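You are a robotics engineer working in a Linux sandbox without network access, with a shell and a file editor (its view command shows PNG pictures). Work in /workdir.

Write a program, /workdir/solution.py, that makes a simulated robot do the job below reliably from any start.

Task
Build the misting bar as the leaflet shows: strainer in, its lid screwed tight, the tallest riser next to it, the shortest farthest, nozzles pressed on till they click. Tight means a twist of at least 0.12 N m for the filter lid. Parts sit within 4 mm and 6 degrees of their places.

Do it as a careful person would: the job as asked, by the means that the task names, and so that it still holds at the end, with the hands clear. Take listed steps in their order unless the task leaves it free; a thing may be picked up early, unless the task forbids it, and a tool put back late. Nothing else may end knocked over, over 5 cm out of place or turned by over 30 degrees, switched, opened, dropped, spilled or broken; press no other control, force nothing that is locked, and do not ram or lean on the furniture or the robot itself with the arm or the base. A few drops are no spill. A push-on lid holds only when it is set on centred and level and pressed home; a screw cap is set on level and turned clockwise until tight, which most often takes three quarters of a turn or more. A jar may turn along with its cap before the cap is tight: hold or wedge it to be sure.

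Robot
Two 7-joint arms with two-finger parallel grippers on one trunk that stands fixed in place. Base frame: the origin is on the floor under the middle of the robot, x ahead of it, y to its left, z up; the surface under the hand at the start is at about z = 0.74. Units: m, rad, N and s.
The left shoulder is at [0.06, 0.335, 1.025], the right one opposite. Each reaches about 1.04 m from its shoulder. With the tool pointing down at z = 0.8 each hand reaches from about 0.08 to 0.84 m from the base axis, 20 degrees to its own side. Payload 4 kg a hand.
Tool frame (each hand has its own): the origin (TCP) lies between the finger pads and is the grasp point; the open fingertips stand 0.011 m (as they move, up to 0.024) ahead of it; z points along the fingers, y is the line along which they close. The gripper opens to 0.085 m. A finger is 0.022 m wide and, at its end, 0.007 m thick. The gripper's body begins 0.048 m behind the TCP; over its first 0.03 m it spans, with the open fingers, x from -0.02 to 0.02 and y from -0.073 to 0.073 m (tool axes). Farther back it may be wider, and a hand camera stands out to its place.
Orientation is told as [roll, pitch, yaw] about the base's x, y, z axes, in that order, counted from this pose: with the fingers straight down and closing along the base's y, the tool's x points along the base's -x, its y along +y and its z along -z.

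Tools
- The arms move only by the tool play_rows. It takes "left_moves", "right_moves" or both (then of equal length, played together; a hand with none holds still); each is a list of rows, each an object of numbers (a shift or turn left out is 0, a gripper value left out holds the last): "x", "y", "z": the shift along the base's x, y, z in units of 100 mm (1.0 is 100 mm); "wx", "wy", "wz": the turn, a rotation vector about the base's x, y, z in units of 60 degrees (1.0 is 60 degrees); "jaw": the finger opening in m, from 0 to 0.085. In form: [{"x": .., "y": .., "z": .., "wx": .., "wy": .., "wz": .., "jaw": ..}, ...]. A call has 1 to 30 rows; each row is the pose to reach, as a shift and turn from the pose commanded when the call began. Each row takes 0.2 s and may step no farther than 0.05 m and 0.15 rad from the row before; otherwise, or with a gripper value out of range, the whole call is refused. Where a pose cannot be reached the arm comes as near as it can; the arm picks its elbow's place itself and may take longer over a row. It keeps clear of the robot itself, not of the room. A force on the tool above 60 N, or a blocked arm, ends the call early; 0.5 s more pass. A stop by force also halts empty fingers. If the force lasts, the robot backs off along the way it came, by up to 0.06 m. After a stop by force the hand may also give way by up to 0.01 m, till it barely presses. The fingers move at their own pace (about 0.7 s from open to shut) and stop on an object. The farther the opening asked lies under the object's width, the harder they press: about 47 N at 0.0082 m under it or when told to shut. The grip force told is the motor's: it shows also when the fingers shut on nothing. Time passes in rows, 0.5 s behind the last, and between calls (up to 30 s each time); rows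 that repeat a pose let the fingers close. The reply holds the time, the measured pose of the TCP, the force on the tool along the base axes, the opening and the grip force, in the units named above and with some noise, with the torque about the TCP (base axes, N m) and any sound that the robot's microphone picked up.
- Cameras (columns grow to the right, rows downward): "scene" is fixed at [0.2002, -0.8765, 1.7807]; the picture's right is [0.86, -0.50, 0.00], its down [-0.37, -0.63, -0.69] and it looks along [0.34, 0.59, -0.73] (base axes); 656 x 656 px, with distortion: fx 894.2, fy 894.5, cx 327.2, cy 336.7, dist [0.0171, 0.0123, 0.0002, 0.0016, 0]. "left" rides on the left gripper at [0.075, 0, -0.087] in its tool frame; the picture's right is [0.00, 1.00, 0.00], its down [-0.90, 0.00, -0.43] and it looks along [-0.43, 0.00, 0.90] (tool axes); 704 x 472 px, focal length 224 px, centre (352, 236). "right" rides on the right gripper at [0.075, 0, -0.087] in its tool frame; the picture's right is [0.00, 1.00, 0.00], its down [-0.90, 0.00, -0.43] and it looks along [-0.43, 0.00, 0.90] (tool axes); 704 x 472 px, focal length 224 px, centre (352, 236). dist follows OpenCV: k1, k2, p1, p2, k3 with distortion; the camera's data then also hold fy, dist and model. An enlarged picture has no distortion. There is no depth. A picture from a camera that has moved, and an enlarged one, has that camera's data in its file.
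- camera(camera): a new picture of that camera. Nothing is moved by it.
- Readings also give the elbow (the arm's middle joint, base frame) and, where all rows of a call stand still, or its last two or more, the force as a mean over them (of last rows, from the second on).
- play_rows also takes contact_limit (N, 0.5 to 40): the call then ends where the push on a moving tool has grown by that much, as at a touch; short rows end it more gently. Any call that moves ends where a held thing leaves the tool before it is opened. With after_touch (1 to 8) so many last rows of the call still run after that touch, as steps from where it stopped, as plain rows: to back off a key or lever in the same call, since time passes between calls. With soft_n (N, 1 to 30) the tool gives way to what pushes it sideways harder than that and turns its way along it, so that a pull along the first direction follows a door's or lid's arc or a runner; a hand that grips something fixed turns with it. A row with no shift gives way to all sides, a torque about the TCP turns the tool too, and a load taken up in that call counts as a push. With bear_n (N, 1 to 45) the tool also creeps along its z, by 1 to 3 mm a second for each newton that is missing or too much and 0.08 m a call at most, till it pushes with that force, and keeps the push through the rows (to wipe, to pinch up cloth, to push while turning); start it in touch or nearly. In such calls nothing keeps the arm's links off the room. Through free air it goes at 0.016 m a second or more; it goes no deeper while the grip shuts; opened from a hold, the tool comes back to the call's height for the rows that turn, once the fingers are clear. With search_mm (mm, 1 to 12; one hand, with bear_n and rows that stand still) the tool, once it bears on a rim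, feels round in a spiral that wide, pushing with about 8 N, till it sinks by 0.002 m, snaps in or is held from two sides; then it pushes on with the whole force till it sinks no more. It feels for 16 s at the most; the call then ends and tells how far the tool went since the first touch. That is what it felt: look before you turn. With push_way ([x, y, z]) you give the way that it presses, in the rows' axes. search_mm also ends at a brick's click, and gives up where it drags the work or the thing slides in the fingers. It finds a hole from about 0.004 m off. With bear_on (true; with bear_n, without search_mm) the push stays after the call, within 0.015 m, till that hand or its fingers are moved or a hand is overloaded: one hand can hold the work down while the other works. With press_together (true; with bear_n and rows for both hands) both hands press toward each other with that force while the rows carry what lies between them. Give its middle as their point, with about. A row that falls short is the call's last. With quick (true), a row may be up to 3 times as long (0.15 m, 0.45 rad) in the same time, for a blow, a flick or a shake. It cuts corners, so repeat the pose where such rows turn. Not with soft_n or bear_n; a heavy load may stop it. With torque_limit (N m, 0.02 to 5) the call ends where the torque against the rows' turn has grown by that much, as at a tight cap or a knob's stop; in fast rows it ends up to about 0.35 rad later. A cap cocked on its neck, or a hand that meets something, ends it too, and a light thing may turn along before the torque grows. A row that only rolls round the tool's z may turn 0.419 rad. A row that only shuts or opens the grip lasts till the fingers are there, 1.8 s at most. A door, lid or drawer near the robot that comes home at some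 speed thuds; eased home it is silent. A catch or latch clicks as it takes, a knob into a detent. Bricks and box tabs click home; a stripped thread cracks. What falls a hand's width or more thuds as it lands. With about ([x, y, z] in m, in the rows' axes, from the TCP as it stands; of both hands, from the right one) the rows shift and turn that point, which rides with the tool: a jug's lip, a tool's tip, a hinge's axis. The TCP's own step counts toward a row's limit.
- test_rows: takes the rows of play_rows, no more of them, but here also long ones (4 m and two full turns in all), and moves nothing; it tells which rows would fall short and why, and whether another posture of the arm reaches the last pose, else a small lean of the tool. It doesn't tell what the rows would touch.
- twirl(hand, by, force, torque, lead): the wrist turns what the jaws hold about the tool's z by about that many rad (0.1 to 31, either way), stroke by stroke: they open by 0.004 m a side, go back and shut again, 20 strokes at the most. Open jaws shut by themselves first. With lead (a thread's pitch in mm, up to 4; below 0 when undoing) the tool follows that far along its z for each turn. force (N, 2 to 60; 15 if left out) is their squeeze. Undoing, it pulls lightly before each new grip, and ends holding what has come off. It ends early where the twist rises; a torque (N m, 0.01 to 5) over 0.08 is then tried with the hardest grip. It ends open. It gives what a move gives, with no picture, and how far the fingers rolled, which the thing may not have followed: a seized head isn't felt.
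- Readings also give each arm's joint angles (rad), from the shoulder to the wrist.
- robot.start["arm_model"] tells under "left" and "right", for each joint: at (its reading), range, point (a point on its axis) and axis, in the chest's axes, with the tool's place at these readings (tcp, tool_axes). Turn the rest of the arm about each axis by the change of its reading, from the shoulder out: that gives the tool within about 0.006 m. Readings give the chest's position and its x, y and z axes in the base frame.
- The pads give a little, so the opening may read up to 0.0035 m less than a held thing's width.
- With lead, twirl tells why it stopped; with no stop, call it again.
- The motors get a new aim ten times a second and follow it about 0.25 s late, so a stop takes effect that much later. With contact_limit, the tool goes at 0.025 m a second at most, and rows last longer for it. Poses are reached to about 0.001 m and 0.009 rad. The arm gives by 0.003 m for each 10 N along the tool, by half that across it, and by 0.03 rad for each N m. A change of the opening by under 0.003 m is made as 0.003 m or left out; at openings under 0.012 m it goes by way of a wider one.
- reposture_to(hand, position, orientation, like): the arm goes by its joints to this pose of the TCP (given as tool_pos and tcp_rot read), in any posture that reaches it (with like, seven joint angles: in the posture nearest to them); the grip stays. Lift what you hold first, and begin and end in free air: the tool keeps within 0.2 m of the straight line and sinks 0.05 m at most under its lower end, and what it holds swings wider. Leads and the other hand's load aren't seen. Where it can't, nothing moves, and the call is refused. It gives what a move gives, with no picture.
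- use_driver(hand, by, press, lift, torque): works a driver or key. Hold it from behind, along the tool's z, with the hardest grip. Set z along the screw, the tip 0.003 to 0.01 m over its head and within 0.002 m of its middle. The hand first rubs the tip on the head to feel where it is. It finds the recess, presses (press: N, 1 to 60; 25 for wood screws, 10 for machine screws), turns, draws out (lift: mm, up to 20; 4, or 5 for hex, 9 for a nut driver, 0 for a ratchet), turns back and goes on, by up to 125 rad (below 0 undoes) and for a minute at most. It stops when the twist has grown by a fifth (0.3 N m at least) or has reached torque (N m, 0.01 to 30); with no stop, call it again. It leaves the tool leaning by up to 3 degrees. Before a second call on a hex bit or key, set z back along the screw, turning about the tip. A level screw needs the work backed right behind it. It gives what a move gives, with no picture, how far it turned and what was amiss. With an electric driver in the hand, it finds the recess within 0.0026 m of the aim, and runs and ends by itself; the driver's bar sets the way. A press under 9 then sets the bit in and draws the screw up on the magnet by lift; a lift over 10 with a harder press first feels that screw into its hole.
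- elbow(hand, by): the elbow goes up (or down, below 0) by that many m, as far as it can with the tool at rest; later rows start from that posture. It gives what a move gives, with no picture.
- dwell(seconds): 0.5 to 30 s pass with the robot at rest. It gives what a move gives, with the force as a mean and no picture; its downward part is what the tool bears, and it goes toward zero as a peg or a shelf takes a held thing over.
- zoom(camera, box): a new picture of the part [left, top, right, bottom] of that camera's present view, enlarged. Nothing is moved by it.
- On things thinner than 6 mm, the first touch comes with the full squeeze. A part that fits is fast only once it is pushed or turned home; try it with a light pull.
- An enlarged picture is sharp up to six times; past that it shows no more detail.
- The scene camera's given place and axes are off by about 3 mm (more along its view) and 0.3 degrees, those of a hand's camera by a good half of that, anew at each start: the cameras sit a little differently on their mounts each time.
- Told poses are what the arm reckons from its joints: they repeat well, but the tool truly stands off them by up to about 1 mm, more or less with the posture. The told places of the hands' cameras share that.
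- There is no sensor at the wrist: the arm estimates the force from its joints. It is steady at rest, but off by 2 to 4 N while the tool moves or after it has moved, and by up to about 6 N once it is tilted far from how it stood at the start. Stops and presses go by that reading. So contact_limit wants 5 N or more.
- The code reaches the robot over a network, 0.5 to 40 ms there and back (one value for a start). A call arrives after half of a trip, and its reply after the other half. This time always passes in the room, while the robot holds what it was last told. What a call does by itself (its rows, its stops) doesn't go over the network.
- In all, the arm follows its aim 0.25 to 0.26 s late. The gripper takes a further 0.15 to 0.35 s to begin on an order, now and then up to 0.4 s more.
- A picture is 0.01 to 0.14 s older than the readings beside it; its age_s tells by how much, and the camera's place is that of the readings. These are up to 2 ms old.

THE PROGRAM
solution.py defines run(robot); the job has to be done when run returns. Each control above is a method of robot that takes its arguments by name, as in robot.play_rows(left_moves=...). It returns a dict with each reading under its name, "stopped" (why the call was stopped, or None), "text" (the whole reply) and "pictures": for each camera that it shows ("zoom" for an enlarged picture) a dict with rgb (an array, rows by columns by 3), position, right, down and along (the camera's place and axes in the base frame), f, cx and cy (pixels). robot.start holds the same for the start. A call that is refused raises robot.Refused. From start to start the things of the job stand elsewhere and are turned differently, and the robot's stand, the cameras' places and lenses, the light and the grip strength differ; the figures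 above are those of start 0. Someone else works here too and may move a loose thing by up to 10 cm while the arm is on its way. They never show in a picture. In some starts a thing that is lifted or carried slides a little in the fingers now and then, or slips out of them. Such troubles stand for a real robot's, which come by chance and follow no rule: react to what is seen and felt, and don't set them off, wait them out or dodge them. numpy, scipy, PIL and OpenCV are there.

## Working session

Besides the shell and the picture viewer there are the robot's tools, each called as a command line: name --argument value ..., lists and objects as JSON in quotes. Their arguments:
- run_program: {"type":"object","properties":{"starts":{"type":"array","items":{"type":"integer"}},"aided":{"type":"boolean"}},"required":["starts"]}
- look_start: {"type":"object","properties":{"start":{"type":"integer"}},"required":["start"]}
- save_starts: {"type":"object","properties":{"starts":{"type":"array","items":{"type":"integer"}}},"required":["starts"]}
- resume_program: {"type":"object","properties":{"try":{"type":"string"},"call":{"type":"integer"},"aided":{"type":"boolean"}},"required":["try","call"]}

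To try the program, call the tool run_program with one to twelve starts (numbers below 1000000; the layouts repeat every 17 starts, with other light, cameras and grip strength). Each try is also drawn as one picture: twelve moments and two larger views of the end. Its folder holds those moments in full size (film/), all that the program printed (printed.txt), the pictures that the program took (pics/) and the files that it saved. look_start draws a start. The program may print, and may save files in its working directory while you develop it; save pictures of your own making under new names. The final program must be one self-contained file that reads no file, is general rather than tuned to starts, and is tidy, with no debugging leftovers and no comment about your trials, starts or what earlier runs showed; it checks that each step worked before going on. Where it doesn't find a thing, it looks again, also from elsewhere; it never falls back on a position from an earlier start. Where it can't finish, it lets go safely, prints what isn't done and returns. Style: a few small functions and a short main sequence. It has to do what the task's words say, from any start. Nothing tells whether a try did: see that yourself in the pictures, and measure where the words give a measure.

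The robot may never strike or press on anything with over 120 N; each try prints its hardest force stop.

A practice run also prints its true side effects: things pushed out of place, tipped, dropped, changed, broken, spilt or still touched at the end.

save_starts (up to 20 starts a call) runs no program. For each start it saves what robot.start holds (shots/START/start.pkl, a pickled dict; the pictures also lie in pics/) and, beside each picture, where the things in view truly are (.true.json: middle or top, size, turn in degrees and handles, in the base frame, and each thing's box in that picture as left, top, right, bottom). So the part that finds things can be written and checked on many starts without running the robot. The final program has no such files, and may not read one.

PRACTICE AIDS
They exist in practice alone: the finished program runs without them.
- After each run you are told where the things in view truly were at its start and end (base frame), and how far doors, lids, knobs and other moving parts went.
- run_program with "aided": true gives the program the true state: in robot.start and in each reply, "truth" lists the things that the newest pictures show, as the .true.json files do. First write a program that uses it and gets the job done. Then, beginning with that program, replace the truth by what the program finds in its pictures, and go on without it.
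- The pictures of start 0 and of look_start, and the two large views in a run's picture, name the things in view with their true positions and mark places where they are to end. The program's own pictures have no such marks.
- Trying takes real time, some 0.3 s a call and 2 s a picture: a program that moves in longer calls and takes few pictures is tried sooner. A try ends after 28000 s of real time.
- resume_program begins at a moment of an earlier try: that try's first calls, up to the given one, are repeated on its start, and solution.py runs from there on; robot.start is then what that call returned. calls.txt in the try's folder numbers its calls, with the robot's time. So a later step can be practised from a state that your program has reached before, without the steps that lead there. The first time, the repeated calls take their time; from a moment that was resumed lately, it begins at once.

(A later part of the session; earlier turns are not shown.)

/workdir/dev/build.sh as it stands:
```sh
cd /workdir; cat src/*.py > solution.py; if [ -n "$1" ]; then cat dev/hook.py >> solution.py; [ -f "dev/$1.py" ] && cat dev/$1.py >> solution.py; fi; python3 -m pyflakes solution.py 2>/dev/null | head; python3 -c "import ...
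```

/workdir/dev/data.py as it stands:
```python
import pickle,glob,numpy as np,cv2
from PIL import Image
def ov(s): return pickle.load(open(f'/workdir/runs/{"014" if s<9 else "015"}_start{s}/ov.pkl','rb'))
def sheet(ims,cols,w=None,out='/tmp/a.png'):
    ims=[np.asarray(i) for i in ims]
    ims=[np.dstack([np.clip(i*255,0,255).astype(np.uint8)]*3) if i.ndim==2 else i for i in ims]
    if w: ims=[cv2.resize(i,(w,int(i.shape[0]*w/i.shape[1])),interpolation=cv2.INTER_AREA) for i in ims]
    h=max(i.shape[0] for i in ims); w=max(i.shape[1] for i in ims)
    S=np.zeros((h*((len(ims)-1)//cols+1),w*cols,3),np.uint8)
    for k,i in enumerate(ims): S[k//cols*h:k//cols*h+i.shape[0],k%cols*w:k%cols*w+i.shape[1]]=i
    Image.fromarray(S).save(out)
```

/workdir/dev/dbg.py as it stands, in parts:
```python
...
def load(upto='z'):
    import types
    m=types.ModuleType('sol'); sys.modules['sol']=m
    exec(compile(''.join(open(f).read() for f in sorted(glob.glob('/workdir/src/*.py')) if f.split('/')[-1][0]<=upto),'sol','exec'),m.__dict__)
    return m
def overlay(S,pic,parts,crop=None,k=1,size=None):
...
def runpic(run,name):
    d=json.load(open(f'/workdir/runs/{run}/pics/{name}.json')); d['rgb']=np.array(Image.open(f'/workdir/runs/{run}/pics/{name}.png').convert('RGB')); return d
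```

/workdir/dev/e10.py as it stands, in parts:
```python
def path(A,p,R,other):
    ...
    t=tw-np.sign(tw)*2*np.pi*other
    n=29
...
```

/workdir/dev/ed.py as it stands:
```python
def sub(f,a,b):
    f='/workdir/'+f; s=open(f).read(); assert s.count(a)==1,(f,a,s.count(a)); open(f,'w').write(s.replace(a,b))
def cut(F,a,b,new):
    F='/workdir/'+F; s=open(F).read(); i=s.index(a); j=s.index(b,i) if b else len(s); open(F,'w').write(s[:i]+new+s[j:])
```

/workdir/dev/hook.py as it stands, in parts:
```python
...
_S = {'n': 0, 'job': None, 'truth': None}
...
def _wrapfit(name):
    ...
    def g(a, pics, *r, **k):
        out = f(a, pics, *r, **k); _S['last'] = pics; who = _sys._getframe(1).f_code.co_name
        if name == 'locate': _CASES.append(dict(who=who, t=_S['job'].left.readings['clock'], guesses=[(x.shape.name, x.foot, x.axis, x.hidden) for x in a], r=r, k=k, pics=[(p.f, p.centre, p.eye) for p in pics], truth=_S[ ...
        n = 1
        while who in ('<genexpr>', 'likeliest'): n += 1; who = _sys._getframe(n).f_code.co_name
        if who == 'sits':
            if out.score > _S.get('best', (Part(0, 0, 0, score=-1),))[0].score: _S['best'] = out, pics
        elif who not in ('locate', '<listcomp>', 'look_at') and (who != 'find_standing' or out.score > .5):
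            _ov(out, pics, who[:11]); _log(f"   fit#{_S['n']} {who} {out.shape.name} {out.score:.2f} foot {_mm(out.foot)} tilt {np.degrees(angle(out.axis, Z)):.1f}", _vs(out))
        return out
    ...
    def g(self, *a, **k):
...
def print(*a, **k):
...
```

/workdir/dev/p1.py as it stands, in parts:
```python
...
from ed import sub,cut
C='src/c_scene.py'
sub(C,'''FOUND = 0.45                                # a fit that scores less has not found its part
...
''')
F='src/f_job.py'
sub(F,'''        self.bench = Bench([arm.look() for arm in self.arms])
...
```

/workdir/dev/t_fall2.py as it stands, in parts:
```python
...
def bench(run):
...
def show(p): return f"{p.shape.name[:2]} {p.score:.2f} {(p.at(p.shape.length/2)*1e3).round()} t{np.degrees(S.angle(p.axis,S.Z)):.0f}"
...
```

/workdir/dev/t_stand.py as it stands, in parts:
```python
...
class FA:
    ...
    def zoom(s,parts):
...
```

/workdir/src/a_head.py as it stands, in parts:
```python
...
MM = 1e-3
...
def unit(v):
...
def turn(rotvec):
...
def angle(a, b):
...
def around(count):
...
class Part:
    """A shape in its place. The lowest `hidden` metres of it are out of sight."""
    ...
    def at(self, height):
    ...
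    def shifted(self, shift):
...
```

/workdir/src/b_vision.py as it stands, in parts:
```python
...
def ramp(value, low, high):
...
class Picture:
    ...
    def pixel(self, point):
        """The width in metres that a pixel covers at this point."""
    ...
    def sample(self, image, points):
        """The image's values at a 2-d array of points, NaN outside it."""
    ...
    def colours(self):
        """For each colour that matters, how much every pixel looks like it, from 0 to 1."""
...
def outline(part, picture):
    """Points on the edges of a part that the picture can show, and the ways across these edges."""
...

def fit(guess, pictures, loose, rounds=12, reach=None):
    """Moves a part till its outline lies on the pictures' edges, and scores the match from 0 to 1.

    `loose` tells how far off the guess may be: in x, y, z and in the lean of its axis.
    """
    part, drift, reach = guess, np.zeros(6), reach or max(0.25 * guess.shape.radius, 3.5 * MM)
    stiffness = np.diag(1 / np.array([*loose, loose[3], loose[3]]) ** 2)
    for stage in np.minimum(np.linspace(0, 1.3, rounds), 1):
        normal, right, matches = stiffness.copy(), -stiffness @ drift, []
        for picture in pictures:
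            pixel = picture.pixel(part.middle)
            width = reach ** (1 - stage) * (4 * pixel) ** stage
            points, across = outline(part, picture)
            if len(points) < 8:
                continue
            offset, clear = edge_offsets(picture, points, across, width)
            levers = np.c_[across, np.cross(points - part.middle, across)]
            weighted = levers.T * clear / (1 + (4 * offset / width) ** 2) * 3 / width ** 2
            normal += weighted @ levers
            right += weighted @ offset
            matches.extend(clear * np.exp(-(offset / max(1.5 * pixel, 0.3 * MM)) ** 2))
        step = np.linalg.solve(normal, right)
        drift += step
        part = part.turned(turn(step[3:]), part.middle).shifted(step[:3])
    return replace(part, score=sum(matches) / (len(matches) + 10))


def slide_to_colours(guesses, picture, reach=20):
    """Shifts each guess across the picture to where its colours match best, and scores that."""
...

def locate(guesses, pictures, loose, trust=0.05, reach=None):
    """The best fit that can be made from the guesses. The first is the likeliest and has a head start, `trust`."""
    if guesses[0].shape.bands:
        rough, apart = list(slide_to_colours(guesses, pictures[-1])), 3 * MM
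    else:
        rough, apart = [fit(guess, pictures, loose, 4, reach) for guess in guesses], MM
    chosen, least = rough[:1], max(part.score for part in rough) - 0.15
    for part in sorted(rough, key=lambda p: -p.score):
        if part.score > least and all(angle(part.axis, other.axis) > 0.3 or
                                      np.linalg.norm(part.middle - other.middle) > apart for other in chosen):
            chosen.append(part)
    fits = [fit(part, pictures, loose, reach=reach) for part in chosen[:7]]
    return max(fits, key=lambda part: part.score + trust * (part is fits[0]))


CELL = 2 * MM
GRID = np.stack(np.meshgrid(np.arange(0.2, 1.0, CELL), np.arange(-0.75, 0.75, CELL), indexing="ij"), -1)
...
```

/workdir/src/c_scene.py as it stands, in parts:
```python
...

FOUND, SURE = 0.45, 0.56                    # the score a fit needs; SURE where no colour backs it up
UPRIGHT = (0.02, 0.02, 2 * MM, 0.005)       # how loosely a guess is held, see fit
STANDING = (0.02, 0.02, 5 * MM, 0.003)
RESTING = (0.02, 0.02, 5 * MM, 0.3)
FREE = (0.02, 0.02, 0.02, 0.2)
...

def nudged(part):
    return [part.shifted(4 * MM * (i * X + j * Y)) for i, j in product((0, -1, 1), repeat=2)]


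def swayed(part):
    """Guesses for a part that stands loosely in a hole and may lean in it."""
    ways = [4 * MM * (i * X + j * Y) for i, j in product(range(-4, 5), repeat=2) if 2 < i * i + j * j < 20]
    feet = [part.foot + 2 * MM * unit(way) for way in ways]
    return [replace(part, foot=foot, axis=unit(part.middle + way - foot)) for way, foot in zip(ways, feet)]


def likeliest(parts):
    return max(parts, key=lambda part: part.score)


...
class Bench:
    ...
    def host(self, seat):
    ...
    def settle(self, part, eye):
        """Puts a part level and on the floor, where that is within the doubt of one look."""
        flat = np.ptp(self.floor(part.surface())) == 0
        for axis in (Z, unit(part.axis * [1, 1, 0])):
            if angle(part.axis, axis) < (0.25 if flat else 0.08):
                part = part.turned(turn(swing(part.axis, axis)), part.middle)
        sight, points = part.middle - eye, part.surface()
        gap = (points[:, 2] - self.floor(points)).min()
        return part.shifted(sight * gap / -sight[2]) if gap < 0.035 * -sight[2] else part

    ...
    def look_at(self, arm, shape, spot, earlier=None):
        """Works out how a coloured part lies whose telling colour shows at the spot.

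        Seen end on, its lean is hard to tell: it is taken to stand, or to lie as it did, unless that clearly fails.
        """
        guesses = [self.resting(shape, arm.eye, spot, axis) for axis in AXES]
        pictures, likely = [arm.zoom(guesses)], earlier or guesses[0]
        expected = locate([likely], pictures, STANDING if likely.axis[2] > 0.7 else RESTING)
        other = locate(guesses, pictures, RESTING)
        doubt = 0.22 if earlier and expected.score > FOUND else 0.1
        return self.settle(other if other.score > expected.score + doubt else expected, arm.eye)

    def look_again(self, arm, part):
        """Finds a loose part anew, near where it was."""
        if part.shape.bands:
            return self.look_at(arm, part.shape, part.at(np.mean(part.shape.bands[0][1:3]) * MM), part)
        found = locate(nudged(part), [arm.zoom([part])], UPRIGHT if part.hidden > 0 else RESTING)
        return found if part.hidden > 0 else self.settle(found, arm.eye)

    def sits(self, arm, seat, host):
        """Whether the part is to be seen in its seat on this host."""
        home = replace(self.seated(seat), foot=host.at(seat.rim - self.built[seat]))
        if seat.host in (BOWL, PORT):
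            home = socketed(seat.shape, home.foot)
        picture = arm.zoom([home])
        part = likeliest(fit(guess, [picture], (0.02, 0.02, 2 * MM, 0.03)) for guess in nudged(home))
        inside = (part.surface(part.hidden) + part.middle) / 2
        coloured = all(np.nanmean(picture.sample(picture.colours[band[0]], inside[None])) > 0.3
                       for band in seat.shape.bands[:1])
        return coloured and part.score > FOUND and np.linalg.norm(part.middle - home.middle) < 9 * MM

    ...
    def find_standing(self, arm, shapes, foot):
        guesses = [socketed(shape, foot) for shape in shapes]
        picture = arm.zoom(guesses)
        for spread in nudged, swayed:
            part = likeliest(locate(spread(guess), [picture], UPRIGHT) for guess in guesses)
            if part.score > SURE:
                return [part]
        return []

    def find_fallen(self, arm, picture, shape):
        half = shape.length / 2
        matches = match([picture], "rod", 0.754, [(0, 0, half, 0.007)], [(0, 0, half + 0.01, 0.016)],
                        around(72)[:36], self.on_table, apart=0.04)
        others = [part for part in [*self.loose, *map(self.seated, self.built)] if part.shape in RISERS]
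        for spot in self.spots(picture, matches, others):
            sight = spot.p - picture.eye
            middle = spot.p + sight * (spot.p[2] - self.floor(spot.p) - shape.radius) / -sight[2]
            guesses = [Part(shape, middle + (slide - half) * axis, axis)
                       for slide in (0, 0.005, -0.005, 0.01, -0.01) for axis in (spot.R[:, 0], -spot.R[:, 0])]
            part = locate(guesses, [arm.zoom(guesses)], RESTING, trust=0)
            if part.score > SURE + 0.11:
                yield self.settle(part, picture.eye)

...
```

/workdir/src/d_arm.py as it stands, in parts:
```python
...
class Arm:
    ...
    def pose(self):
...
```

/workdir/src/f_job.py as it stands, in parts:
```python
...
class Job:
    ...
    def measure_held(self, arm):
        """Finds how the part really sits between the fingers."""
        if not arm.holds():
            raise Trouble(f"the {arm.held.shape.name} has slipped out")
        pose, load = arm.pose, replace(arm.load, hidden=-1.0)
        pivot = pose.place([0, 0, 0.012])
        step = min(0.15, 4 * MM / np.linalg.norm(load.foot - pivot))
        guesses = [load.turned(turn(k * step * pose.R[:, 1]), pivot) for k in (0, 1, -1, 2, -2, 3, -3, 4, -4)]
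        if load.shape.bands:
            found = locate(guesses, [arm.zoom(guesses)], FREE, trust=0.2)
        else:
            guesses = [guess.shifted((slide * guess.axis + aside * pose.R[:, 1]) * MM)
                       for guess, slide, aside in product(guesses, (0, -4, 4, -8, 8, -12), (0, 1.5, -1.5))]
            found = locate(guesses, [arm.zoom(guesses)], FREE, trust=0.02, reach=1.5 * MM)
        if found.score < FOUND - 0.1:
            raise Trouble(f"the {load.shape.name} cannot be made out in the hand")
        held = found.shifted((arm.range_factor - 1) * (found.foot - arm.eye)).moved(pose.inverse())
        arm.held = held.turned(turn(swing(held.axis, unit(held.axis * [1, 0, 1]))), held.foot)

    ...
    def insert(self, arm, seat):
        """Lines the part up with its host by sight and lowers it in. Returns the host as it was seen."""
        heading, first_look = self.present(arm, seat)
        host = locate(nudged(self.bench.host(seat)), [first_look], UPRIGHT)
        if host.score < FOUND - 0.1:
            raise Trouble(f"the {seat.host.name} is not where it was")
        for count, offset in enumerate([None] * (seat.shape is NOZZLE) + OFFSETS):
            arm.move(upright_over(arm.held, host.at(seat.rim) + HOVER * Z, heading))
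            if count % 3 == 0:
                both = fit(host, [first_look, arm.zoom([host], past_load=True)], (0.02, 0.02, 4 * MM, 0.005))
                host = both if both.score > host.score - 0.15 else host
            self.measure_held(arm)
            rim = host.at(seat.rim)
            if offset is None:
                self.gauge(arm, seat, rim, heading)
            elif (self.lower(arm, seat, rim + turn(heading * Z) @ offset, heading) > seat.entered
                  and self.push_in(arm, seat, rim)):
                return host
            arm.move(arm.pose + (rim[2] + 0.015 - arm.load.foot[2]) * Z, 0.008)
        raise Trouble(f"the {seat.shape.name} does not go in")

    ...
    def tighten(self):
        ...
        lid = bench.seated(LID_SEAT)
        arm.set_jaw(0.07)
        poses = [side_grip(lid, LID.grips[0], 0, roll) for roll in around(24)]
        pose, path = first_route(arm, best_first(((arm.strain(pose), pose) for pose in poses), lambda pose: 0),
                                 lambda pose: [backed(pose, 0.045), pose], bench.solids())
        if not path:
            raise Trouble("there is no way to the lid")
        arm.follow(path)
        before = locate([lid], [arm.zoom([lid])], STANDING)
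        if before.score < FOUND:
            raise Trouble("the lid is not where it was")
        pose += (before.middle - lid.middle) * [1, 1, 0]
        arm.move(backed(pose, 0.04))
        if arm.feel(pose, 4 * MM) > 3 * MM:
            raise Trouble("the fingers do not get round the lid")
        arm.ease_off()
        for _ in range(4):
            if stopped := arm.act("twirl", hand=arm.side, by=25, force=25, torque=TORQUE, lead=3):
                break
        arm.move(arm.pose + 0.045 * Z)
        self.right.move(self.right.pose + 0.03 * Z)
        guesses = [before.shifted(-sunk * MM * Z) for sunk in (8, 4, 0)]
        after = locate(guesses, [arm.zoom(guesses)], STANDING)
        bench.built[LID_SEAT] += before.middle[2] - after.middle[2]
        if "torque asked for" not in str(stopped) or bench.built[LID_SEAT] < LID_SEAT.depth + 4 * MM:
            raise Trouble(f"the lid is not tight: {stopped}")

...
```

```bash
cd /workdir; python3 - <<'E'
import sys; sys.path.insert(0,'dev')
from ed import *
sub('src/b_vision.py','''def locate(guesses, pictures, loose, trust=0.05, reach=None):''','''def slide_to_edges(guesses, picture, reach):
    """Shifts each guess across the picture to the few places where its outline covers edges best, and scores that."""
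    step = max(picture.pixel(guesses[0].middle), 0.4 * MM)
    ticks = np.arange(-int(reach / step), int(reach / step) + 1) * step
    shifts = ticks[:, None, None] * picture.axes[0] + ticks[:, None] * picture.axes[1]
    for guess in guesses:
        points, across = outline(guess, picture)
        one, other = (picture.sample(picture.tone, shifts.reshape(-1, 1, 3) + points + side * step * across)
                      for side in (-1, 1)) if len(points) else np.zeros((2, len(ticks) ** 2, 1, 3))
        contrast = np.nan_to_num(np.linalg.norm(one - other, axis=-1) / np.sqrt(one + other + 20).mean(-1))
        score = np.float32(np.sqrt(ramp(contrast, 0.1, 1.5)).sum(1) / (len(points) + 10)).reshape(shifts.shape[:2])
        peaks = np.argwhere(score == cv2.dilate(score, np.ones((3, 3))))
        for peak in sorted(map(tuple, peaks), key=lambda cell: -score[cell])[:4]:
            yield replace(guess.shifted(shifts[peak]), score=score[peak])


def locate(guesses, pictures, loose, trust=0.05, reach=None):''')
E
cat > dev/cases.py <<'E'
import sys; sys.path.insert(0,'/workdir/dev')
from dbg import *
def cases(S,run,who=None):
    C=pickle.load(open(f'/workdir/runs/{run}/cases.pkl','rb'))
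    idx={}
    for f in glob.glob(f'/workdir/runs/{run}/pics/*.json'):
        if f.endswith('true.json'): continue
        d=json.load(open(f))
        if 'f' in d: idx[(round(d['f'],2),round(d['cx'],1),round(d['cy'],1),*np.round(d['position'],4))]=f.split('/')[-1][:-5]
    sh={s.name:s for s in (*S.RISERS,S.STRAINER,S.LID,S.NOZZLE,S.BOWL,S.PORT)}
    for c in C:
        if who and not who(c): continue
        f,ce,eye=c['pics'][-1]; k=(round(f,2),round(ce[0],1),round(ce[1],1),*np.round(eye,4))
        if k not in idx: continue
        c['name']=idx[k]; c['G']=[S.Part(sh[n],a,b,h) for n,a,b,h in c['guesses']]
        yield c
def pic(S,run,c): return S.Picture(runpic(run,c['name']))
def err(part,truth):
    T=[t for t in truth or [] if part.shape.name in t['name']]
    if not T: return None
    mid=part.at(part.shape.length/2); t=min(T,key=lambda t:np.linalg.norm(t['centre']-mid)); return ((mid-t['centre'])*1e3).round(1)
E
cat > dev/t_edge.py <<'E'
from cases import *
S=load('c'); MM=1e-3
for run in sys.argv[1:]:
  for c in cases(S,run,lambda c:c['who']=='insert' and c['guesses'][0][0]!='strainer'):
    p=pic(S,run,c); t0=time.time()
    R=list(S.slide_to_edges(c['G'][:1],p,9*MM)); t1=time.time()-t0
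    F=[S.fit(r,[p],S.UPRIGHT,reach=2*MM) for r in R]
    print(run[4:],c['name'],c['G'][0].shape.name[:5],'old %.2f'%c['out'][2],'|',' '.join('%.2f>%.2f'%(r.score,f.score) for r,f in zip(R,F)),'d',((max(F,key=lambda f:f.score).foot-c['out'][0])*1e3).round(1),'sh',((R[0].foot-c['G'][0].foot)*1e3).round(0),'%.2fs'%t1)
E
cd dev; python3 t_edge.py 025_start11 025_start14 023_start2 023_start11
```

```text
start11 043_zoom bowl old 0.87 | 0.88>0.87 0.88>0.86 0.55>0.27 0.54>0.24 d [ 0. -0. -0.] sh [0. 3. 0.] 0.04s
start11 152_zoom port old 0.79 | 0.90>0.76 0.68>0.30 0.66>0.32 0.59>0.27 d [ 0.2  0.1 -1.2] sh [-2. -2.  0.] 0.04s
start11 192_zoom port old 0.76 | 0.89>0.76 0.64>0.30 0.64>0.24 0.64>0.30 d [ 0.2  0.  -1.5] sh [-2. -2.  0.] 0.03s
start11 233_zoom port old 0.86 | 0.90>0.85 0.56>0.26 0.56>0.28 0.54>0.29 d [ 0. -0. -0.] sh [-1. -2.  0.] 0.03s
start11 359_zoom tall  old 0.28 | 0.81>0.73 0.65>0.41 0.61>0.37 0.60>0.38 d [ 2.4 -2.3 -1.3] sh [ 0. -8. -3.] 0.04s
start11 418_zoom tall  old 0.34 | 0.79>0.70 0.46>0.28 0.45>0.21 0.45>0.20 d [-0.2 -1.4 -2.8] sh [-5.  0. -7.] 0.04s
start11 583_zoom tall  old 0.29 | 0.78>0.73 0.65>0.39 0.61>0.35 0.59>0.34 d [ 1.1 -1.5 -1. ] sh [-1. -8. -4.] 0.04s
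start11 638_zoom tall  old 0.73 | 0.80>0.73 0.65>0.37 0.61>0.27 0.60>0.36 d [ 1.3 -0.5 -0.9] sh [-0. -7. -4.] 0.04s
start11 776_zoom mediu old 0.76 | 0.84>0.75 0.64>0.42 0.60>0.38 0.56>0.35 d [ 0.9 -0.5 -0.6] sh [-2. -5. -4.] 0.04s
start14 048_zoom bowl old 0.79 | 0.86>0.80 0.62>0.36 0.58>0.39 0.55>0.33 d [-0.4 -0.2  0.3] sh [-1.  2.  3.] 0.03s
start14 181_zoom port old 0.83 | 0.90>0.82 0.90>0.82 0.65>0.34 0.63>0.32 d [ 0.1  0.  -0.6] sh [-4. -4.  0.] 0.03s
start14 234_zoom port old 0.87 | 0.90>0.87 0.90>0.87 0.90>0.87 0.60>0.28 d [ 0.   0.  -0.3] sh [-3. -4.  1.] 0.02s
start14 273_zoom port old 0.89 | 0.89>0.88 0.89>0.89 0.89>0.89 0.62>0.35 d [ 0.  0. -0.] sh [-2. -3.  2.] 0.03s
start14 313_zoom tall  old 0.81 | 0.83>0.80 0.66>0.79 0.63>0.79 0.62>0.44 d [ 1.1 -0.3 -0.7] sh [-0. -8. -3.] 0.04s
start14 385_zoom mediu old 0.80 | 0.84>0.76 0.64>0.36 0.63>0.36 0.60>0.25 d [ 0.2  1.5 -1. ] sh [-6.  2. -3.] 0.04s
start14 456_zoom short old 0.81 | 0.86>0.80 0.84>0.80 0.67>0.46 0.64>0.46 d [ 0.5  1.  -0.6] sh [ 0. -1. -3.] 0.04s
start2 036_zoom bowl old 0.83 | 0.91>0.83 0.50>0.24 0.49>0.22 0.49>0.24 d [0. 0. 0.] sh [0. 2. 0.] 0.03s
start2 159_zoom port old 0.81 | 0.90>0.79 0.90>0.79 0.67>0.32 0.65>0.36 d [ 0.1  0.1 -0.9] sh [-3. -3.  0.] 0.03s
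start11 035_zoom bowl old 0.87 | 0.89>0.87 0.55>0.24 0.53>0.25 0.53>0.24 d [-0.  0. -0.] sh [-0.  4.  0.] 0.03s
start11 147_zoom port old 0.79 | 0.90>0.76 0.90>0.76 0.68>0.30 0.66>0.32 d [ 0.1  0.1 -1.2] sh [-3. -3.  0.] 0.03s
start11 186_zoom port old 0.76 | 0.88>0.75 0.68>0.41 0.65>0.30 0.64>0.25 d [ 0.2  0.  -1.3] sh [-3. -2.  0.] 0.03s
start11 226_zoom port old 0.87 | 0.90>0.86 0.55>0.26 0.53>0.28 0.53>0.24 d [ 0.   0.  -0.4] sh [-2. -3.  1.] 0.03s
start11 263_zoom tall  old 0.74 | 0.77>0.74 0.63>0.36 0.57>0.41 0.57>0.38 d [ 1.2 -0.5 -0.8] sh [-1. -5. -4.] 0.04s
start11 323_zoom mediu old 0.80 | 0.81>0.78 0.59>0.39 0.58>0.32 0.46>0.36 d [ 0.2  1.1 -0.7] sh [-7.  3. -4.] 0.04s
```

```bash
cd /workdir; python3 - <<'E'
import sys; sys.path.insert(0,'dev')
from ed import *
cut('src/b_vision.py','def slide_to_edges','CELL = 2','''def slide_to_edges(guesses, picture, reach):
    """Shifts each guess across the picture to the few places where its outline covers edges best, and scores that."""
    step = max(picture.pixel(guesses[0].middle), 0.4 * MM)
    ticks = np.arange(-int(reach / step), int(reach / step) + 1) * step
    shifts = ticks[:, None, None] * picture.axes[0] + ticks[:, None] * picture.axes[1]
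    for guess in guesses:
        points, across = outline(guess, picture)
        if len(points) < 8:
            yield replace(guess, score=0)
            continue
        one, other = (picture.sample(picture.tone, shifts.reshape(-1, 1, 3) + points + side * step * across)
                      for side in (-1, 1))
        contrast = np.nan_to_num(np.linalg.norm(one - other, axis=-1) / np.sqrt(one + other + 20).mean(-1))
        score = np.float32(np.sqrt(ramp(contrast, 0.1, 1.5)).sum(1) / (len(points) + 10)).reshape(shifts.shape[:2])
        peaks = np.argwhere(score == cv2.dilate(score, np.ones((3, 3))))
        for peak in sorted(map(tuple, peaks), key=lambda cell: -score[cell])[:3]:
            yield replace(guess.shifted(shifts[peak]), score=score[peak])


def locate(guesses, picture, loose, trust=0.05, reach=0.012):
    """The best fit that can be made from the guesses. The first is the likeliest and has a head start, `trust`."""
    if guesses[0].shape.bands:
        rough, doubt = list(slide_to_colours(guesses, picture)), max(guesses[0].shape.radius / 4, 3.5 * MM)
    else:
        rough, doubt = list(slide_to_edges(guesses, picture, reach)), 1.5 * MM
    chosen, least = rough[:1], max(part.score for part in rough) - 0.15
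    for part in sorted(rough, key=lambda p: -p.score):
        if part.score > least and all(angle(part.axis, other.axis) > 0.3 or
                                      np.linalg.norm(part.middle - other.middle) > 0.7 * doubt for other in chosen):
            chosen.append(part)
    fits = [fit(part, [picture], loose, doubt) for part in chosen[:7]]
    return max(fits, key=lambda part: part.score + trust * (part is fits[0]))


''')
sub('src/b_vision.py','def fit(guess, pictures, loose, rounds=12, reach=None):','def fit(guess, pictures, loose, reach):')
sub('src/b_vision.py','part, drift, reach = guess, np.zeros(6), reach or max(0.25 * guess.shape.radius, 3.5 * MM)','part, drift = guess, np.zeros(6)')
sub('src/b_vision.py','np.linspace(0, 1.3, rounds)','np.linspace(0, 1.3, 12)')
sub('src/b_vision.py','''`loose` tells how far off the guess may be: in x, y, z and in the lean of its axis.''','''`loose` tells how far off the guess may be in x, y, z and in lean; edges are sought within `reach` of it.''')
cut('src/c_scene.py','def nudged','def likeliest','''def swayed(part):
    """Guesses for a part that stands loosely in a hole and may lean in it."""
    ways = [0.012 * turn(a * Z) @ X for a in around(8)]
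    return [replace(part, foot=part.foot + way / 6, axis=unit(part.middle - part.foot + way * 5 / 6)) for way in ways]


''')
sub('src/c_scene.py','gap < 0.035 * -sight[2]','gap < 0.08 * -sight[2]')
sub('src/c_scene.py','''pictures, likely = [arm.zoom(guesses)], earlier or guesses[0]
        expected = locate([likely], pictures, STANDING if likely.axis[2] > 0.7 else RESTING)
        other = locate(guesses, pictures, RESTING)''','''picture, likely = arm.zoom(guesses), earlier or guesses[0]
        expected = locate([likely], picture, STANDING if likely.axis[2] > 0.7 else RESTING)
        other = locate(guesses, picture, RESTING)''')
sub('src/c_scene.py','locate(nudged(part), [arm.zoom([part])], UPRIGHT','locate([part], arm.zoom([part]), UPRIGHT')
sub('src/c_scene.py','part = likeliest(fit(guess, [picture], (0.02, 0.02, 2 * MM, 0.03)) for guess in nudged(home))','part = locate([home], picture, (0.02, 0.02, 4 * MM, 0.03))')
sub('src/c_scene.py','all(np.nanmean(picture.sample(picture.colours[band[0]], inside[None])) > 0.3','all(np.nan_to_num(picture.sample(picture.colours[band[0]], inside[None])).mean() > 0.3')
cut('src/c_scene.py','''        picture = arm.zoom(guesses)
        for spread in''','''            if part.score > SURE:''','''        picture = arm.zoom(guesses)
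        for spread in [[guess] for guess in guesses], map(swayed, guesses):
            part = likeliest(locate(some, picture, UPRIGHT, reach=7 * MM) for some in spread)
''')
sub('src/c_scene.py','''            guesses = [Part(shape, middle + (slide - half) * axis, axis)
                       for slide in (0, 0.005, -0.005, 0.01, -0.01) for axis in (spot.R[:, 0], -spot.R[:, 0])]
            part = locate(guesses, [arm.zoom(guesses)], RESTING, trust=0)''','''            axes = [way * turn(yaw * Z) @ spot.R[:, 0] for yaw in (0, 0.03, -0.03) for way in (1, -1)]
            guesses = [Part(shape, middle - half * axis, axis) for axis in axes]
            part = locate(guesses, arm.zoom(guesses), RESTING, trust=0)''')
sub('src/f_job.py','locate(guesses, [arm.zoom(guesses)], FREE, trust=0.2)','locate(guesses, arm.zoom(guesses), FREE, trust=0.2)')
sub('src/f_job.py','''            guesses = [guess.shifted((slide * guess.axis + aside * pose.R[:, 1]) * MM)
                       for guess, slide, aside in product(guesses, (0, -4, 4, -8, 8, -12), (0, 1.5, -1.5))]
            found = locate(guesses, [arm.zoom(guesses)], FREE, trust=0.02, reach=1.5 * MM)''','''            guesses = [guess.shifted(slide * MM * guess.axis) for guess in guesses for slide in (0, -4, 4, -8, 8, -12)]
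            found = locate(guesses, arm.zoom(guesses), FREE, trust=0.02, reach=2.5 * MM)''')
sub('src/f_job.py','locate(nudged(self.bench.host(seat)), [first_look], UPRIGHT)','locate([self.bench.host(seat)], first_look, UPRIGHT)')
sub('src/f_job.py','past_load=True)], (0.02, 0.02, 4 * MM, 0.005))','past_load=True)], (0.02, 0.02, 4 * MM, 0.005), 3 * MM)')
sub('src/f_job.py','locate([lid], [arm.zoom([lid])], STANDING)','locate([lid], arm.zoom([lid]), STANDING)')
sub('src/f_job.py','after = locate(guesses, [arm.zoom(guesses)], STANDING)','after = locate(guesses, arm.zoom(guesses), STANDING)')
sub('dev/hook.py',"out = f(a, pics, *r, **k); _S['last'] = pics;","out = f(a, pics, *r, **k); pics = pics if isinstance(pics, list) else [pics]; _S['last'] = pics;")
E
cat > dev/t_edge.py <<'E'
from cases import *
S=load('c'); MM=1e-3
for run in sys.argv[1:]:
  for c in cases(S,run,lambda c:c['who']=='measure_held' and 'riser' in c['guesses'][0][0]):
    p=pic(S,run,c); t0=time.time()
    f=S.locate(c['G'][::3],p,S.FREE,.02,2.5*MM)
    print(run[4:],c['name'],c['G'][0].shape.name[:5],'old %.2f new %.2f'%(c['out'][2],f.score),'d',((f.foot-c['out'][0])*1e3).round(1),'a %.1f'%np.degrees(S.angle(f.axis,c['out'][1])),'%.2fs'%(time.time()-t0))
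E
cd dev; python3 t_edge.py 025_start11 025_start14 025_start2 025_start9 023_start8; python3 t_stand.py; cat t_fall2.py
```

```text
start11 151_zoom tall  old 0.77 new 0.77 d [-0. -0.  0.] a 0.0 0.61s
start11 155_zoom tall  old 0.77 new 0.77 d [ 0. -0. -0.] a 0.0 0.61s
start11 191_zoom mediu old 0.75 new 0.75 d [-0. -0. -0.] a 0.0 0.51s
start11 195_zoom mediu old 0.74 new 0.74 d [-0. -0.  0.] a 0.0 0.57s
start11 232_zoom short old 0.71 new 0.56 d [-5.  -0.3  2.4] a 4.6 0.53s
start11 236_zoom short old 0.72 new 0.57 d [-1.5 -0.   4.3] a 6.0 0.57s
start14 180_zoom tall  old 0.81 new 0.82 d [-0.  -0.   0.1] a 0.0 0.61s
start14 184_zoom tall  old 0.82 new 0.82 d [ 0.  0. -0.] a 0.0 0.64s
start14 233_zoom mediu old 0.75 new 0.75 d [0. 0. 0.] a 0.0 0.60s
start14 237_zoom mediu old 0.72 new 0.72 d [-0. -0. -0.] a 0.0 0.63s
start14 272_zoom short old 0.69 new 0.68 d [ 0. -0.  0.] a 0.0 0.50s
start14 276_zoom short old 0.65 new 0.65 d [-0.  -0.  -0.1] a 0.0 0.54s
start2 153_zoom tall  old 0.80 new 0.80 d [ 0.  0. -0.] a 0.0 0.60s
start2 157_zoom tall  old 0.80 new 0.81 d [ 0.   0.  -0.1] a 0.0 0.67s
start2 194_zoom mediu old 0.79 new 0.79 d [-0.   0.  -0.1] a 0.0 0.54s
start2 198_zoom mediu old 0.80 new 0.81 d [-0.  0. -0.] a 0.0 0.58s
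start2 235_zoom short old 0.75 new 0.75 d [-0. -0. -0.] a 0.0 0.48s
start2 239_zoom short old 0.78 new 0.78 d [-0.  0.  0.] a 0.0 0.52s
start9 157_zoom tall  old 0.82 new 0.82 d [-0. -0. -0.] a 0.0 0.62s
start9 161_zoom tall  old 0.79 new 0.78 d [ 0.  0. -0.] a 0.0 0.65s
start9 196_zoom mediu old 0.80 new 0.80 d [-0. -0. -0.] a 0.0 0.49s
start9 200_zoom mediu old 0.79 new 0.79 d [-0.  0.  0.] a 0.0 0.57s
start9 235_zoom short old 0.69 new 0.69 d [-0. -0. -0.] a 0.0 0.45s
start9 240_zoom short old 0.70 new 0.70 d [0. 0. 0.] a 0.0 0.51s
start8 146_zoom tall  old 0.76 new 0.77 d [ 0. -0.  0.] a 0.0 0.56s
start8 150_zoom tall  old 0.76 new 0.76 d [ 0.   0.  -0.1] a 0.0 0.59s
start8 185_zoom mediu old 0.75 new 0.75 d [-0. -0.  0.] a 0.0 0.51s
start8 189_zoom mediu old 0.76 new 0.76 d [-0. -0. -0.] a 0.0 0.47s
start8 225_zoom short old 0.63 new 0.63 d [-0.  -0.  -0.4] a 0.1 0.47s
start8 229_zoom short old 0.66 new 0.65 d [0.  0.  0.1] a 0.0 0.58s
0 sh 0.82 wrong: | ta 0.79 wrong: | me 0.78 wrong:
1 sh 0.78 wrong: | ta 0.75 wrong: | me 0.74 wrong:
2 sh 0.78 wrong: | ta 0.81 wrong: | me 0.76 wrong:
3 sh 0.74 wrong: | ta 0.65 wrong: | me 0.64 wrong:
4 sh 0.75 wrong: | ta 0.71 wrong: | me 0.72 wrong:
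5 sh 0.73 wrong: | ta 0.75 wrong: | me 0.77 wrong:
6 sh 0.75 wrong: | ta 0.75 wrong: | me 0.76 wrong:
7 sh 0.76 wrong: | ta 0.77 wrong: | me 0.75 wrong:
8 sh 0.74 wrong: | ta 0.66 wrong: | me 0.70 wrong:
9 sh 0.75 wrong: | ta 0.71 wrong: | me 0.69 wrong:
10 sh 0.77 wrong: | ta 0.72 wrong: | me 0.74 wrong:
11 sh 0.73 wrong: | ta 0.65 wrong: | me 0.66 wrong:
12 sh 0.72 wrong: | ta 0.69 wrong: | me 0.72 wrong:
13 sh 0.77 wrong: | ta 0.72 wrong: | me 0.74 wrong:
14 sh 0.76 wrong: | ta 0.77 wrong: | me 0.74 wrong:
15 sh 0.79 wrong: | ta 0.75 wrong:sh 0.56 | me 0.80 wrong:
16 sh 0.74 wrong: | ta 0.68 wrong: | me 0.72 wrong:
import sys; sys.path.insert(0,'/workdir/dev')
from dbg import *
S=load('e')
class FA:
    def __init__(s,run,n):
        s.run,s.n=run,n; s.pic=S.Picture(runpic(run,n)); s.eye=s.pic.eye
        s.z=[]
        for f in sorted(glob.glob(f'/workdir/runs/{run}/pics/*_zoom.json')):
            d=json.load(open(f))
            if np.linalg.norm(np.array(d['position'])-s.eye)<1e-3: s.z.append(f.split('/')[-1][:-5])
    def look(s): return s.pic
    def zoom(s,parts):
        pts=np.vstack([p.surface(p.hidden) for p in parts]); best=s.pic
        for n in s.z:
            p=S.Picture(runpic(s.run,n))
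            if p.shows(pts).all() and p.f>best.f: best=p
        return best
def bench(run):
    L=sorted(glob.glob(f'/workdir/runs/{run}/pics/*_left.json'))[2]; R=sorted(glob.glob(f'/workdir/runs/{run}/pics/*_right.json'))[2]
    return S.Bench([S.Picture(runpic(run,f.split('/')[-1][:-5])) for f in (L,R)])
def show(p): return f"{p.shape.name[:2]} {p.score:.2f} {(p.at(p.shape.length/2)*1e3).round()} t{np.degrees(S.angle(p.axis,S.Z)):.0f}"
if __name__=='__main__':
    B=bench('023_start2')
    for n in ('271_right','302_right','332_right','367_right'):
        A=FA('023_start2',n); t=time.time(); print(n,[show(p) for p in B.find_fallen(A,A.pic,S.RISERS[0])],round(time.time()-t,1))
    B=bench('023_start14')
    for f in sorted(glob.glob('/workdir/runs/023_start14/pics/*_right.json'))[3:6]+sorted(glob.glob('/workdir/runs/023_start14/pics/*_left.json'))[3:5]:
        n=f.split('/')[-1][:-5]; A=FA('023_start14',n); t=time.time(); print(n,[show(p) for p in B.find_standing(A,S.RISERS)],round(time.time()-t,1),[show(p) for p in B.find_fallen(A,A.pic,S.RISERS[0])])
```

```bash
cd /workdir; python3 - <<'E'
import sys; sys.path.insert(0,'dev')
from ed import *
sub('src/b_vision.py','rough, doubt = list(slide_to_edges(guesses, picture, reach)), 1.5 * MM','rough, doubt = [replace(guesses[0], score=0), *slide_to_edges(guesses, picture, reach)], 1.5 * MM')
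sub('src/b_vision.py','''        if len(points) < 8:
            yield replace(guess, score=0)
            continue
        one''','''        if len(points) < 8:
            continue
        one''')
sub('src/c_scene.py','FOUND, SURE = 0.45, 0.56 ','FOUND, SURE = 0.45, 0.58 ')
sub('src/c_scene.py','SURE + 0.11','SURE + 0.1')
sub('dev/t_fall2.py',"[show(p) for p in B.find_standing(A,S.RISERS)]","[show(p) for f in B.stands for p in B.find_standing(A,S.RISERS,f)]")
E
cd dev; python3 t_edge.py 025_start11 | tail -2;  python3 t_fall2.py; python3 - <<'E'
from cases import *
S=load('c'); MM=1e-3; run='025_start11'; ims=[]
for c in cases(S,run,lambda c:c['who']=='measure_held' and 'short' in c['guesses'][0][0]):
    p=pic(S,run,c); G=c['G'][::3]; R=sorted(S.slide_to_edges(G,p,2.5*MM),key=lambda r:-r.score)
    old=S.Part(G[0].shape,*c['out'][:2]); print([round(float(r.score),2) for r in R[:12]], [round(float(r.score),2) for r in S.slide_to_edges([old],p,2.5*MM)], (old.foot-G[0].foot)*1e3)
    ims+=[overlay(S,p,[q],size=400) for q in (old,R[0],G[0])]
Image.fromarray(np.vstack([np.hstack(ims[:3])])).save('/tmp/a.png')
E
```

```text
start11 232_zoom short old 0.71 new 0.56 d [-5.  -0.3  2.4] a 4.6 0.45s
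start11 236_zoom short old 0.72 new 0.57 d [-1.5 -0.   4.3] a 6.0 0.48s
271_right ['ta 0.84 [ 458. -323.  747.] t90'] 5.7
302_right ['ta 0.85 [ 457. -321.  747.] t90', 'ta 0.70 [ 431. -318.  747.] t90'] 6.9
332_right [] 4.0
367_right ['ta 0.88 [ 459. -322.  747.] t90'] 5.4
137_right ['sh 0.78 [ 573. -163.  797.] t0', 'ta 0.69 [ 639. -158.  828.] t5', 'me 0.73 [ 693. -164.  813.] t0'] 2.9 []
182_right ['sh 0.78 [ 573. -163.  797.] t0', 'ta 0.69 [ 640. -158.  828.] t5', 'me 0.74 [ 693. -164.  813.] t0'] 2.7 []
225_right ['sh 0.79 [ 573. -163.  797.] t0', 'ta 0.69 [ 639. -158.  828.] t5', 'me 0.73 [ 693. -164.  813.] t0'] 2.4 []
012_left ['sh 0.67 [ 572. -170.  797.] t0', 'me 0.62 [ 630. -176.  813.] t6', 'me 0.58 [ 692. -169.  812.] t0'] 1.5 ['ta 0.74 [ 640. -261.  759.] t90', 'ta 0.74 [ 708. -246.  767.] t84', 'ta 0.75 [ 642. -289.  766.] t85', 'ta 0.74 [ 717. -287.  759.] t90']
061_left ['sh 0.71 [ 573. -170.  797.] t0', 'me 0.62 [ 633. -163.  811.] t0'] 1.3 ['ta 0.75 [ 639. -259.  759.] t90', 'ta 0.73 [ 708. -246.  769.] t82', 'ta 0.77 [ 642. -297.  759.] t90', 'ta 0.75 [ 713. -269.  755.] t95']
[0.8, 0.8, 0.79, 0.79, 0.79, 0.79, 0.78, 0.78, 0.78, 0.78, 0.77, 0.77] [0.88, 0.76] [ -0.187  -1.15  -10.158]
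[0.86, 0.86, 0.83, 0.83, 0.82, 0.82, 0.82, 0.82, 0.81, 0.81, 0.81, 0.81] [0.9, 0.9, 0.8] [ 0.117  0.196 -0.272]
```

View /tmp/a.png

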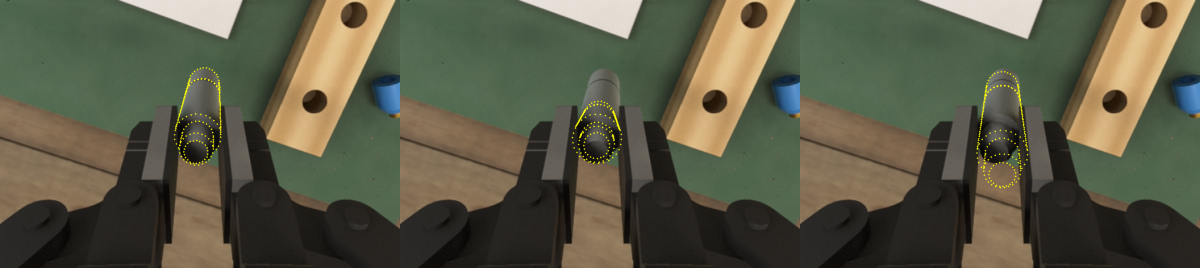

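```bash
cd /workdir; python3 - <<'E'
import sys; sys.path.insert(0,'dev')
from ed import *
sub('src/b_vision.py',"np.float32(np.sqrt(ramp(contrast, 0.1, 1.5)).sum(1) / (len(points) + 10)).reshape(shifts.shape[:2])","np.float32((np.sqrt(ramp(contrast, 0.1, 1.5)) - 0.55).sum(1) / 150).reshape(shifts.shape[:2])")
sub('src/b_vision.py',"rough, doubt = [replace(guesses[0], score=0), *slide","rough, doubt = [replace(guesses[0], score=-1), *slide")
sub('src/f_job.py',"guesses = [guess.shifted(slide * MM * guess.axis) for guess in guesses for slide in (0, -4, 4, -8, 8, -12)]","guesses = [guess.shifted(slide * MM * guess.axis)\n                       for guess in guesses for slide in sorted(range(-21, 10, 3), key=abs)]")
E
cat > dev/t_edge.py <<'E'
from cases import *
S=load('c'); MM=1e-3
for run in sys.argv[1:]:
  out=[]
  for c in cases(S,run,lambda c:c['who']=='measure_held' and 'riser' in c['guesses'][0][0]):
    p=pic(S,run,c); t0=time.time()
    G=[g.shifted(s*MM*g.axis) for g in c['G'][::18] for s in sorted(range(-21,10,3),key=abs)]
    f=S.locate(G,p,S.FREE,.02,2.5*MM)
    out.append('%.2f/%.2f d%.1f'%(c['out'][2],f.score,np.linalg.norm(f.foot-c['out'][0])*1e3))
  print(run,*out,'%.2fs'%(time.time()-t0),sep=' | '); out=[]
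  for c in cases(S,run,lambda c:c['who']=='insert' and c['guesses'][0][0]!='strainer'):
    p=pic(S,run,c); f=S.locate(c['G'][:1],p,S.UPRIGHT)
    out.append('%.2f/%.2f'%(c['out'][2],f.score))
  print('   ',*out)
E
cd dev; python3 t_edge.py 025_start11 025_start14 025_start2 025_start9 023_start8; python3 t_stand.py | tr '\n' ';' | sed 's/wrong://g';  python3 t_fall2.py
```

```text
025_start11 | 0.77/0.77 d0.1 | 0.77/0.77 d0.0 | 0.75/0.75 d0.0 | 0.74/0.74 d0.0 | 0.71/0.58 d7.3 | 0.72/0.58 d4.5 | 0.80s
    0.87/0.87 0.79/0.76 0.76/0.74 0.86/0.86 0.28/0.73 0.34/0.70 0.29/0.73 0.73/0.73 0.76/0.75
025_start14 | 0.81/0.82 d0.0 | 0.82/0.82 d0.0 | 0.75/0.75 d0.0 | 0.72/0.73 d0.1 | 0.69/0.69 d0.0 | 0.65/0.64 d0.1 | 0.76s
    0.79/0.80 0.83/0.82 0.87/0.87 0.89/0.88 0.81/0.80 0.80/0.76 0.81/0.80
025_start2 | 0.80/0.80 d0.0 | 0.80/0.81 d0.0 | 0.79/0.79 d0.1 | 0.80/0.81 d0.0 | 0.75/0.75 d0.0 | 0.78/0.78 d0.0 | 0.70s
    0.83/0.83 0.83/0.80 0.80/0.79 0.79/0.78 0.79/0.77 0.79/0.76 0.78/0.77
025_start9 | 0.82/0.82 d0.0 | 0.79/0.78 d0.0 | 0.80/0.80 d0.0 | 0.79/0.79 d0.0 | 0.69/0.69 d0.0 | 0.70/0.70 d0.0 | 0.72s
    0.86/0.86 0.81/0.79 0.78/0.76 0.87/0.87 0.78/0.78 0.80/0.79 0.73/0.72
023_start8 | 0.76/0.77 d0.0 | 0.76/0.75 d0.0 | 0.75/0.74 d0.1 | 0.76/0.76 d0.0 | 0.63/0.61 d1.6 | 0.66/0.65 d0.0 | 0.73s
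    0.85/0.85 0.77/0.76 0.76/0.76 0.86/0.86 0.73/0.73 0.73/0.74
0 sh 0.82  | ta 0.80  | me 0.78 ;1 sh 0.78  | ta 0.74  | me 0.73 ;2 sh 0.78  | ta 0.81  | me 0.76 ;3 sh 0.74  | ta 0.65  | me 0.64 ;4 sh 0.76  | ta 0.72  | me 0.72 ;5 sh 0.73  | ta 0.75  | me 0.77 ;6 sh 0.75  | ta 0.75  | me 0.76 ;7 sh 0.76  | ta 0.76  | me 0.75 ;8 sh 0.74  | ta 0.66  | me 0.70 ;9 sh 0.75  | ta 0.71  | me 0.69 ;10 sh 0.77  | ta 0.71  | me 0.74 ;11 sh 0.73  | ta 0.65  | me 0.66 ;12 sh 0.72  | ta 0.69  | me 0.72 ;13 sh 0.76  | ta 0.72  | me 0.74 ;14 sh 0.76  | ta 0.77  | me 0.74 ;15 sh 0.79  | ta 0.75  | me 0.80 ;16 sh 0.74  | ta 0.69  | me 0.72 ;271_right ['ta 0.84 [ 458. -323.  747.] t90'] 5.6
302_right ['ta 0.85 [ 457. -321.  747.] t90', 'ta 0.70 [ 431. -318.  747.] t90'] 6.4
332_right [] 3.4
367_right ['ta 0.88 [ 459. -322.  747.] t90', 'ta 0.71 [ 700. -672.  747.] t90'] 4.6
137_right ['sh 0.78 [ 573. -163.  797.] t0', 'ta 0.69 [ 639. -158.  828.] t5', 'me 0.73 [ 693. -164.  813.] t0'] 2.5 []
182_right ['sh 0.78 [ 573. -163.  797.] t0', 'ta 0.69 [ 640. -158.  828.] t5', 'me 0.74 [ 693. -164.  813.] t0'] 2.5 []
225_right ['sh 0.79 [ 573. -163.  797.] t0', 'ta 0.69 [ 639. -158.  828.] t5', 'me 0.73 [ 693. -164.  813.] t0'] 2.4 []
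012_left ['sh 0.67 [ 572. -170.  797.] t0', 'me 0.62 [ 630. -176.  813.] t6', 'me 0.58 [ 692. -169.  812.] t0'] 1.6 ['ta 0.68 [ 639. -249.  759.] t90', 'ta 0.73 [ 708. -246.  768.] t83', 'ta 0.75 [ 642. -289.  766.] t85', 'ta 0.74 [ 717. -287.  759.] t90']
061_left ['sh 0.71 [ 573. -170.  797.] t0', 'me 0.62 [ 633. -163.  811.] t0'] 1.3 ['ta 0.75 [ 639. -259.  759.] t90', 'ta 0.73 [ 708. -246.  769.] t82', 'ta 0.77 [ 642. -297.  759.] t90', 'ta 0.75 [ 716. -282.  759.] t90']
```

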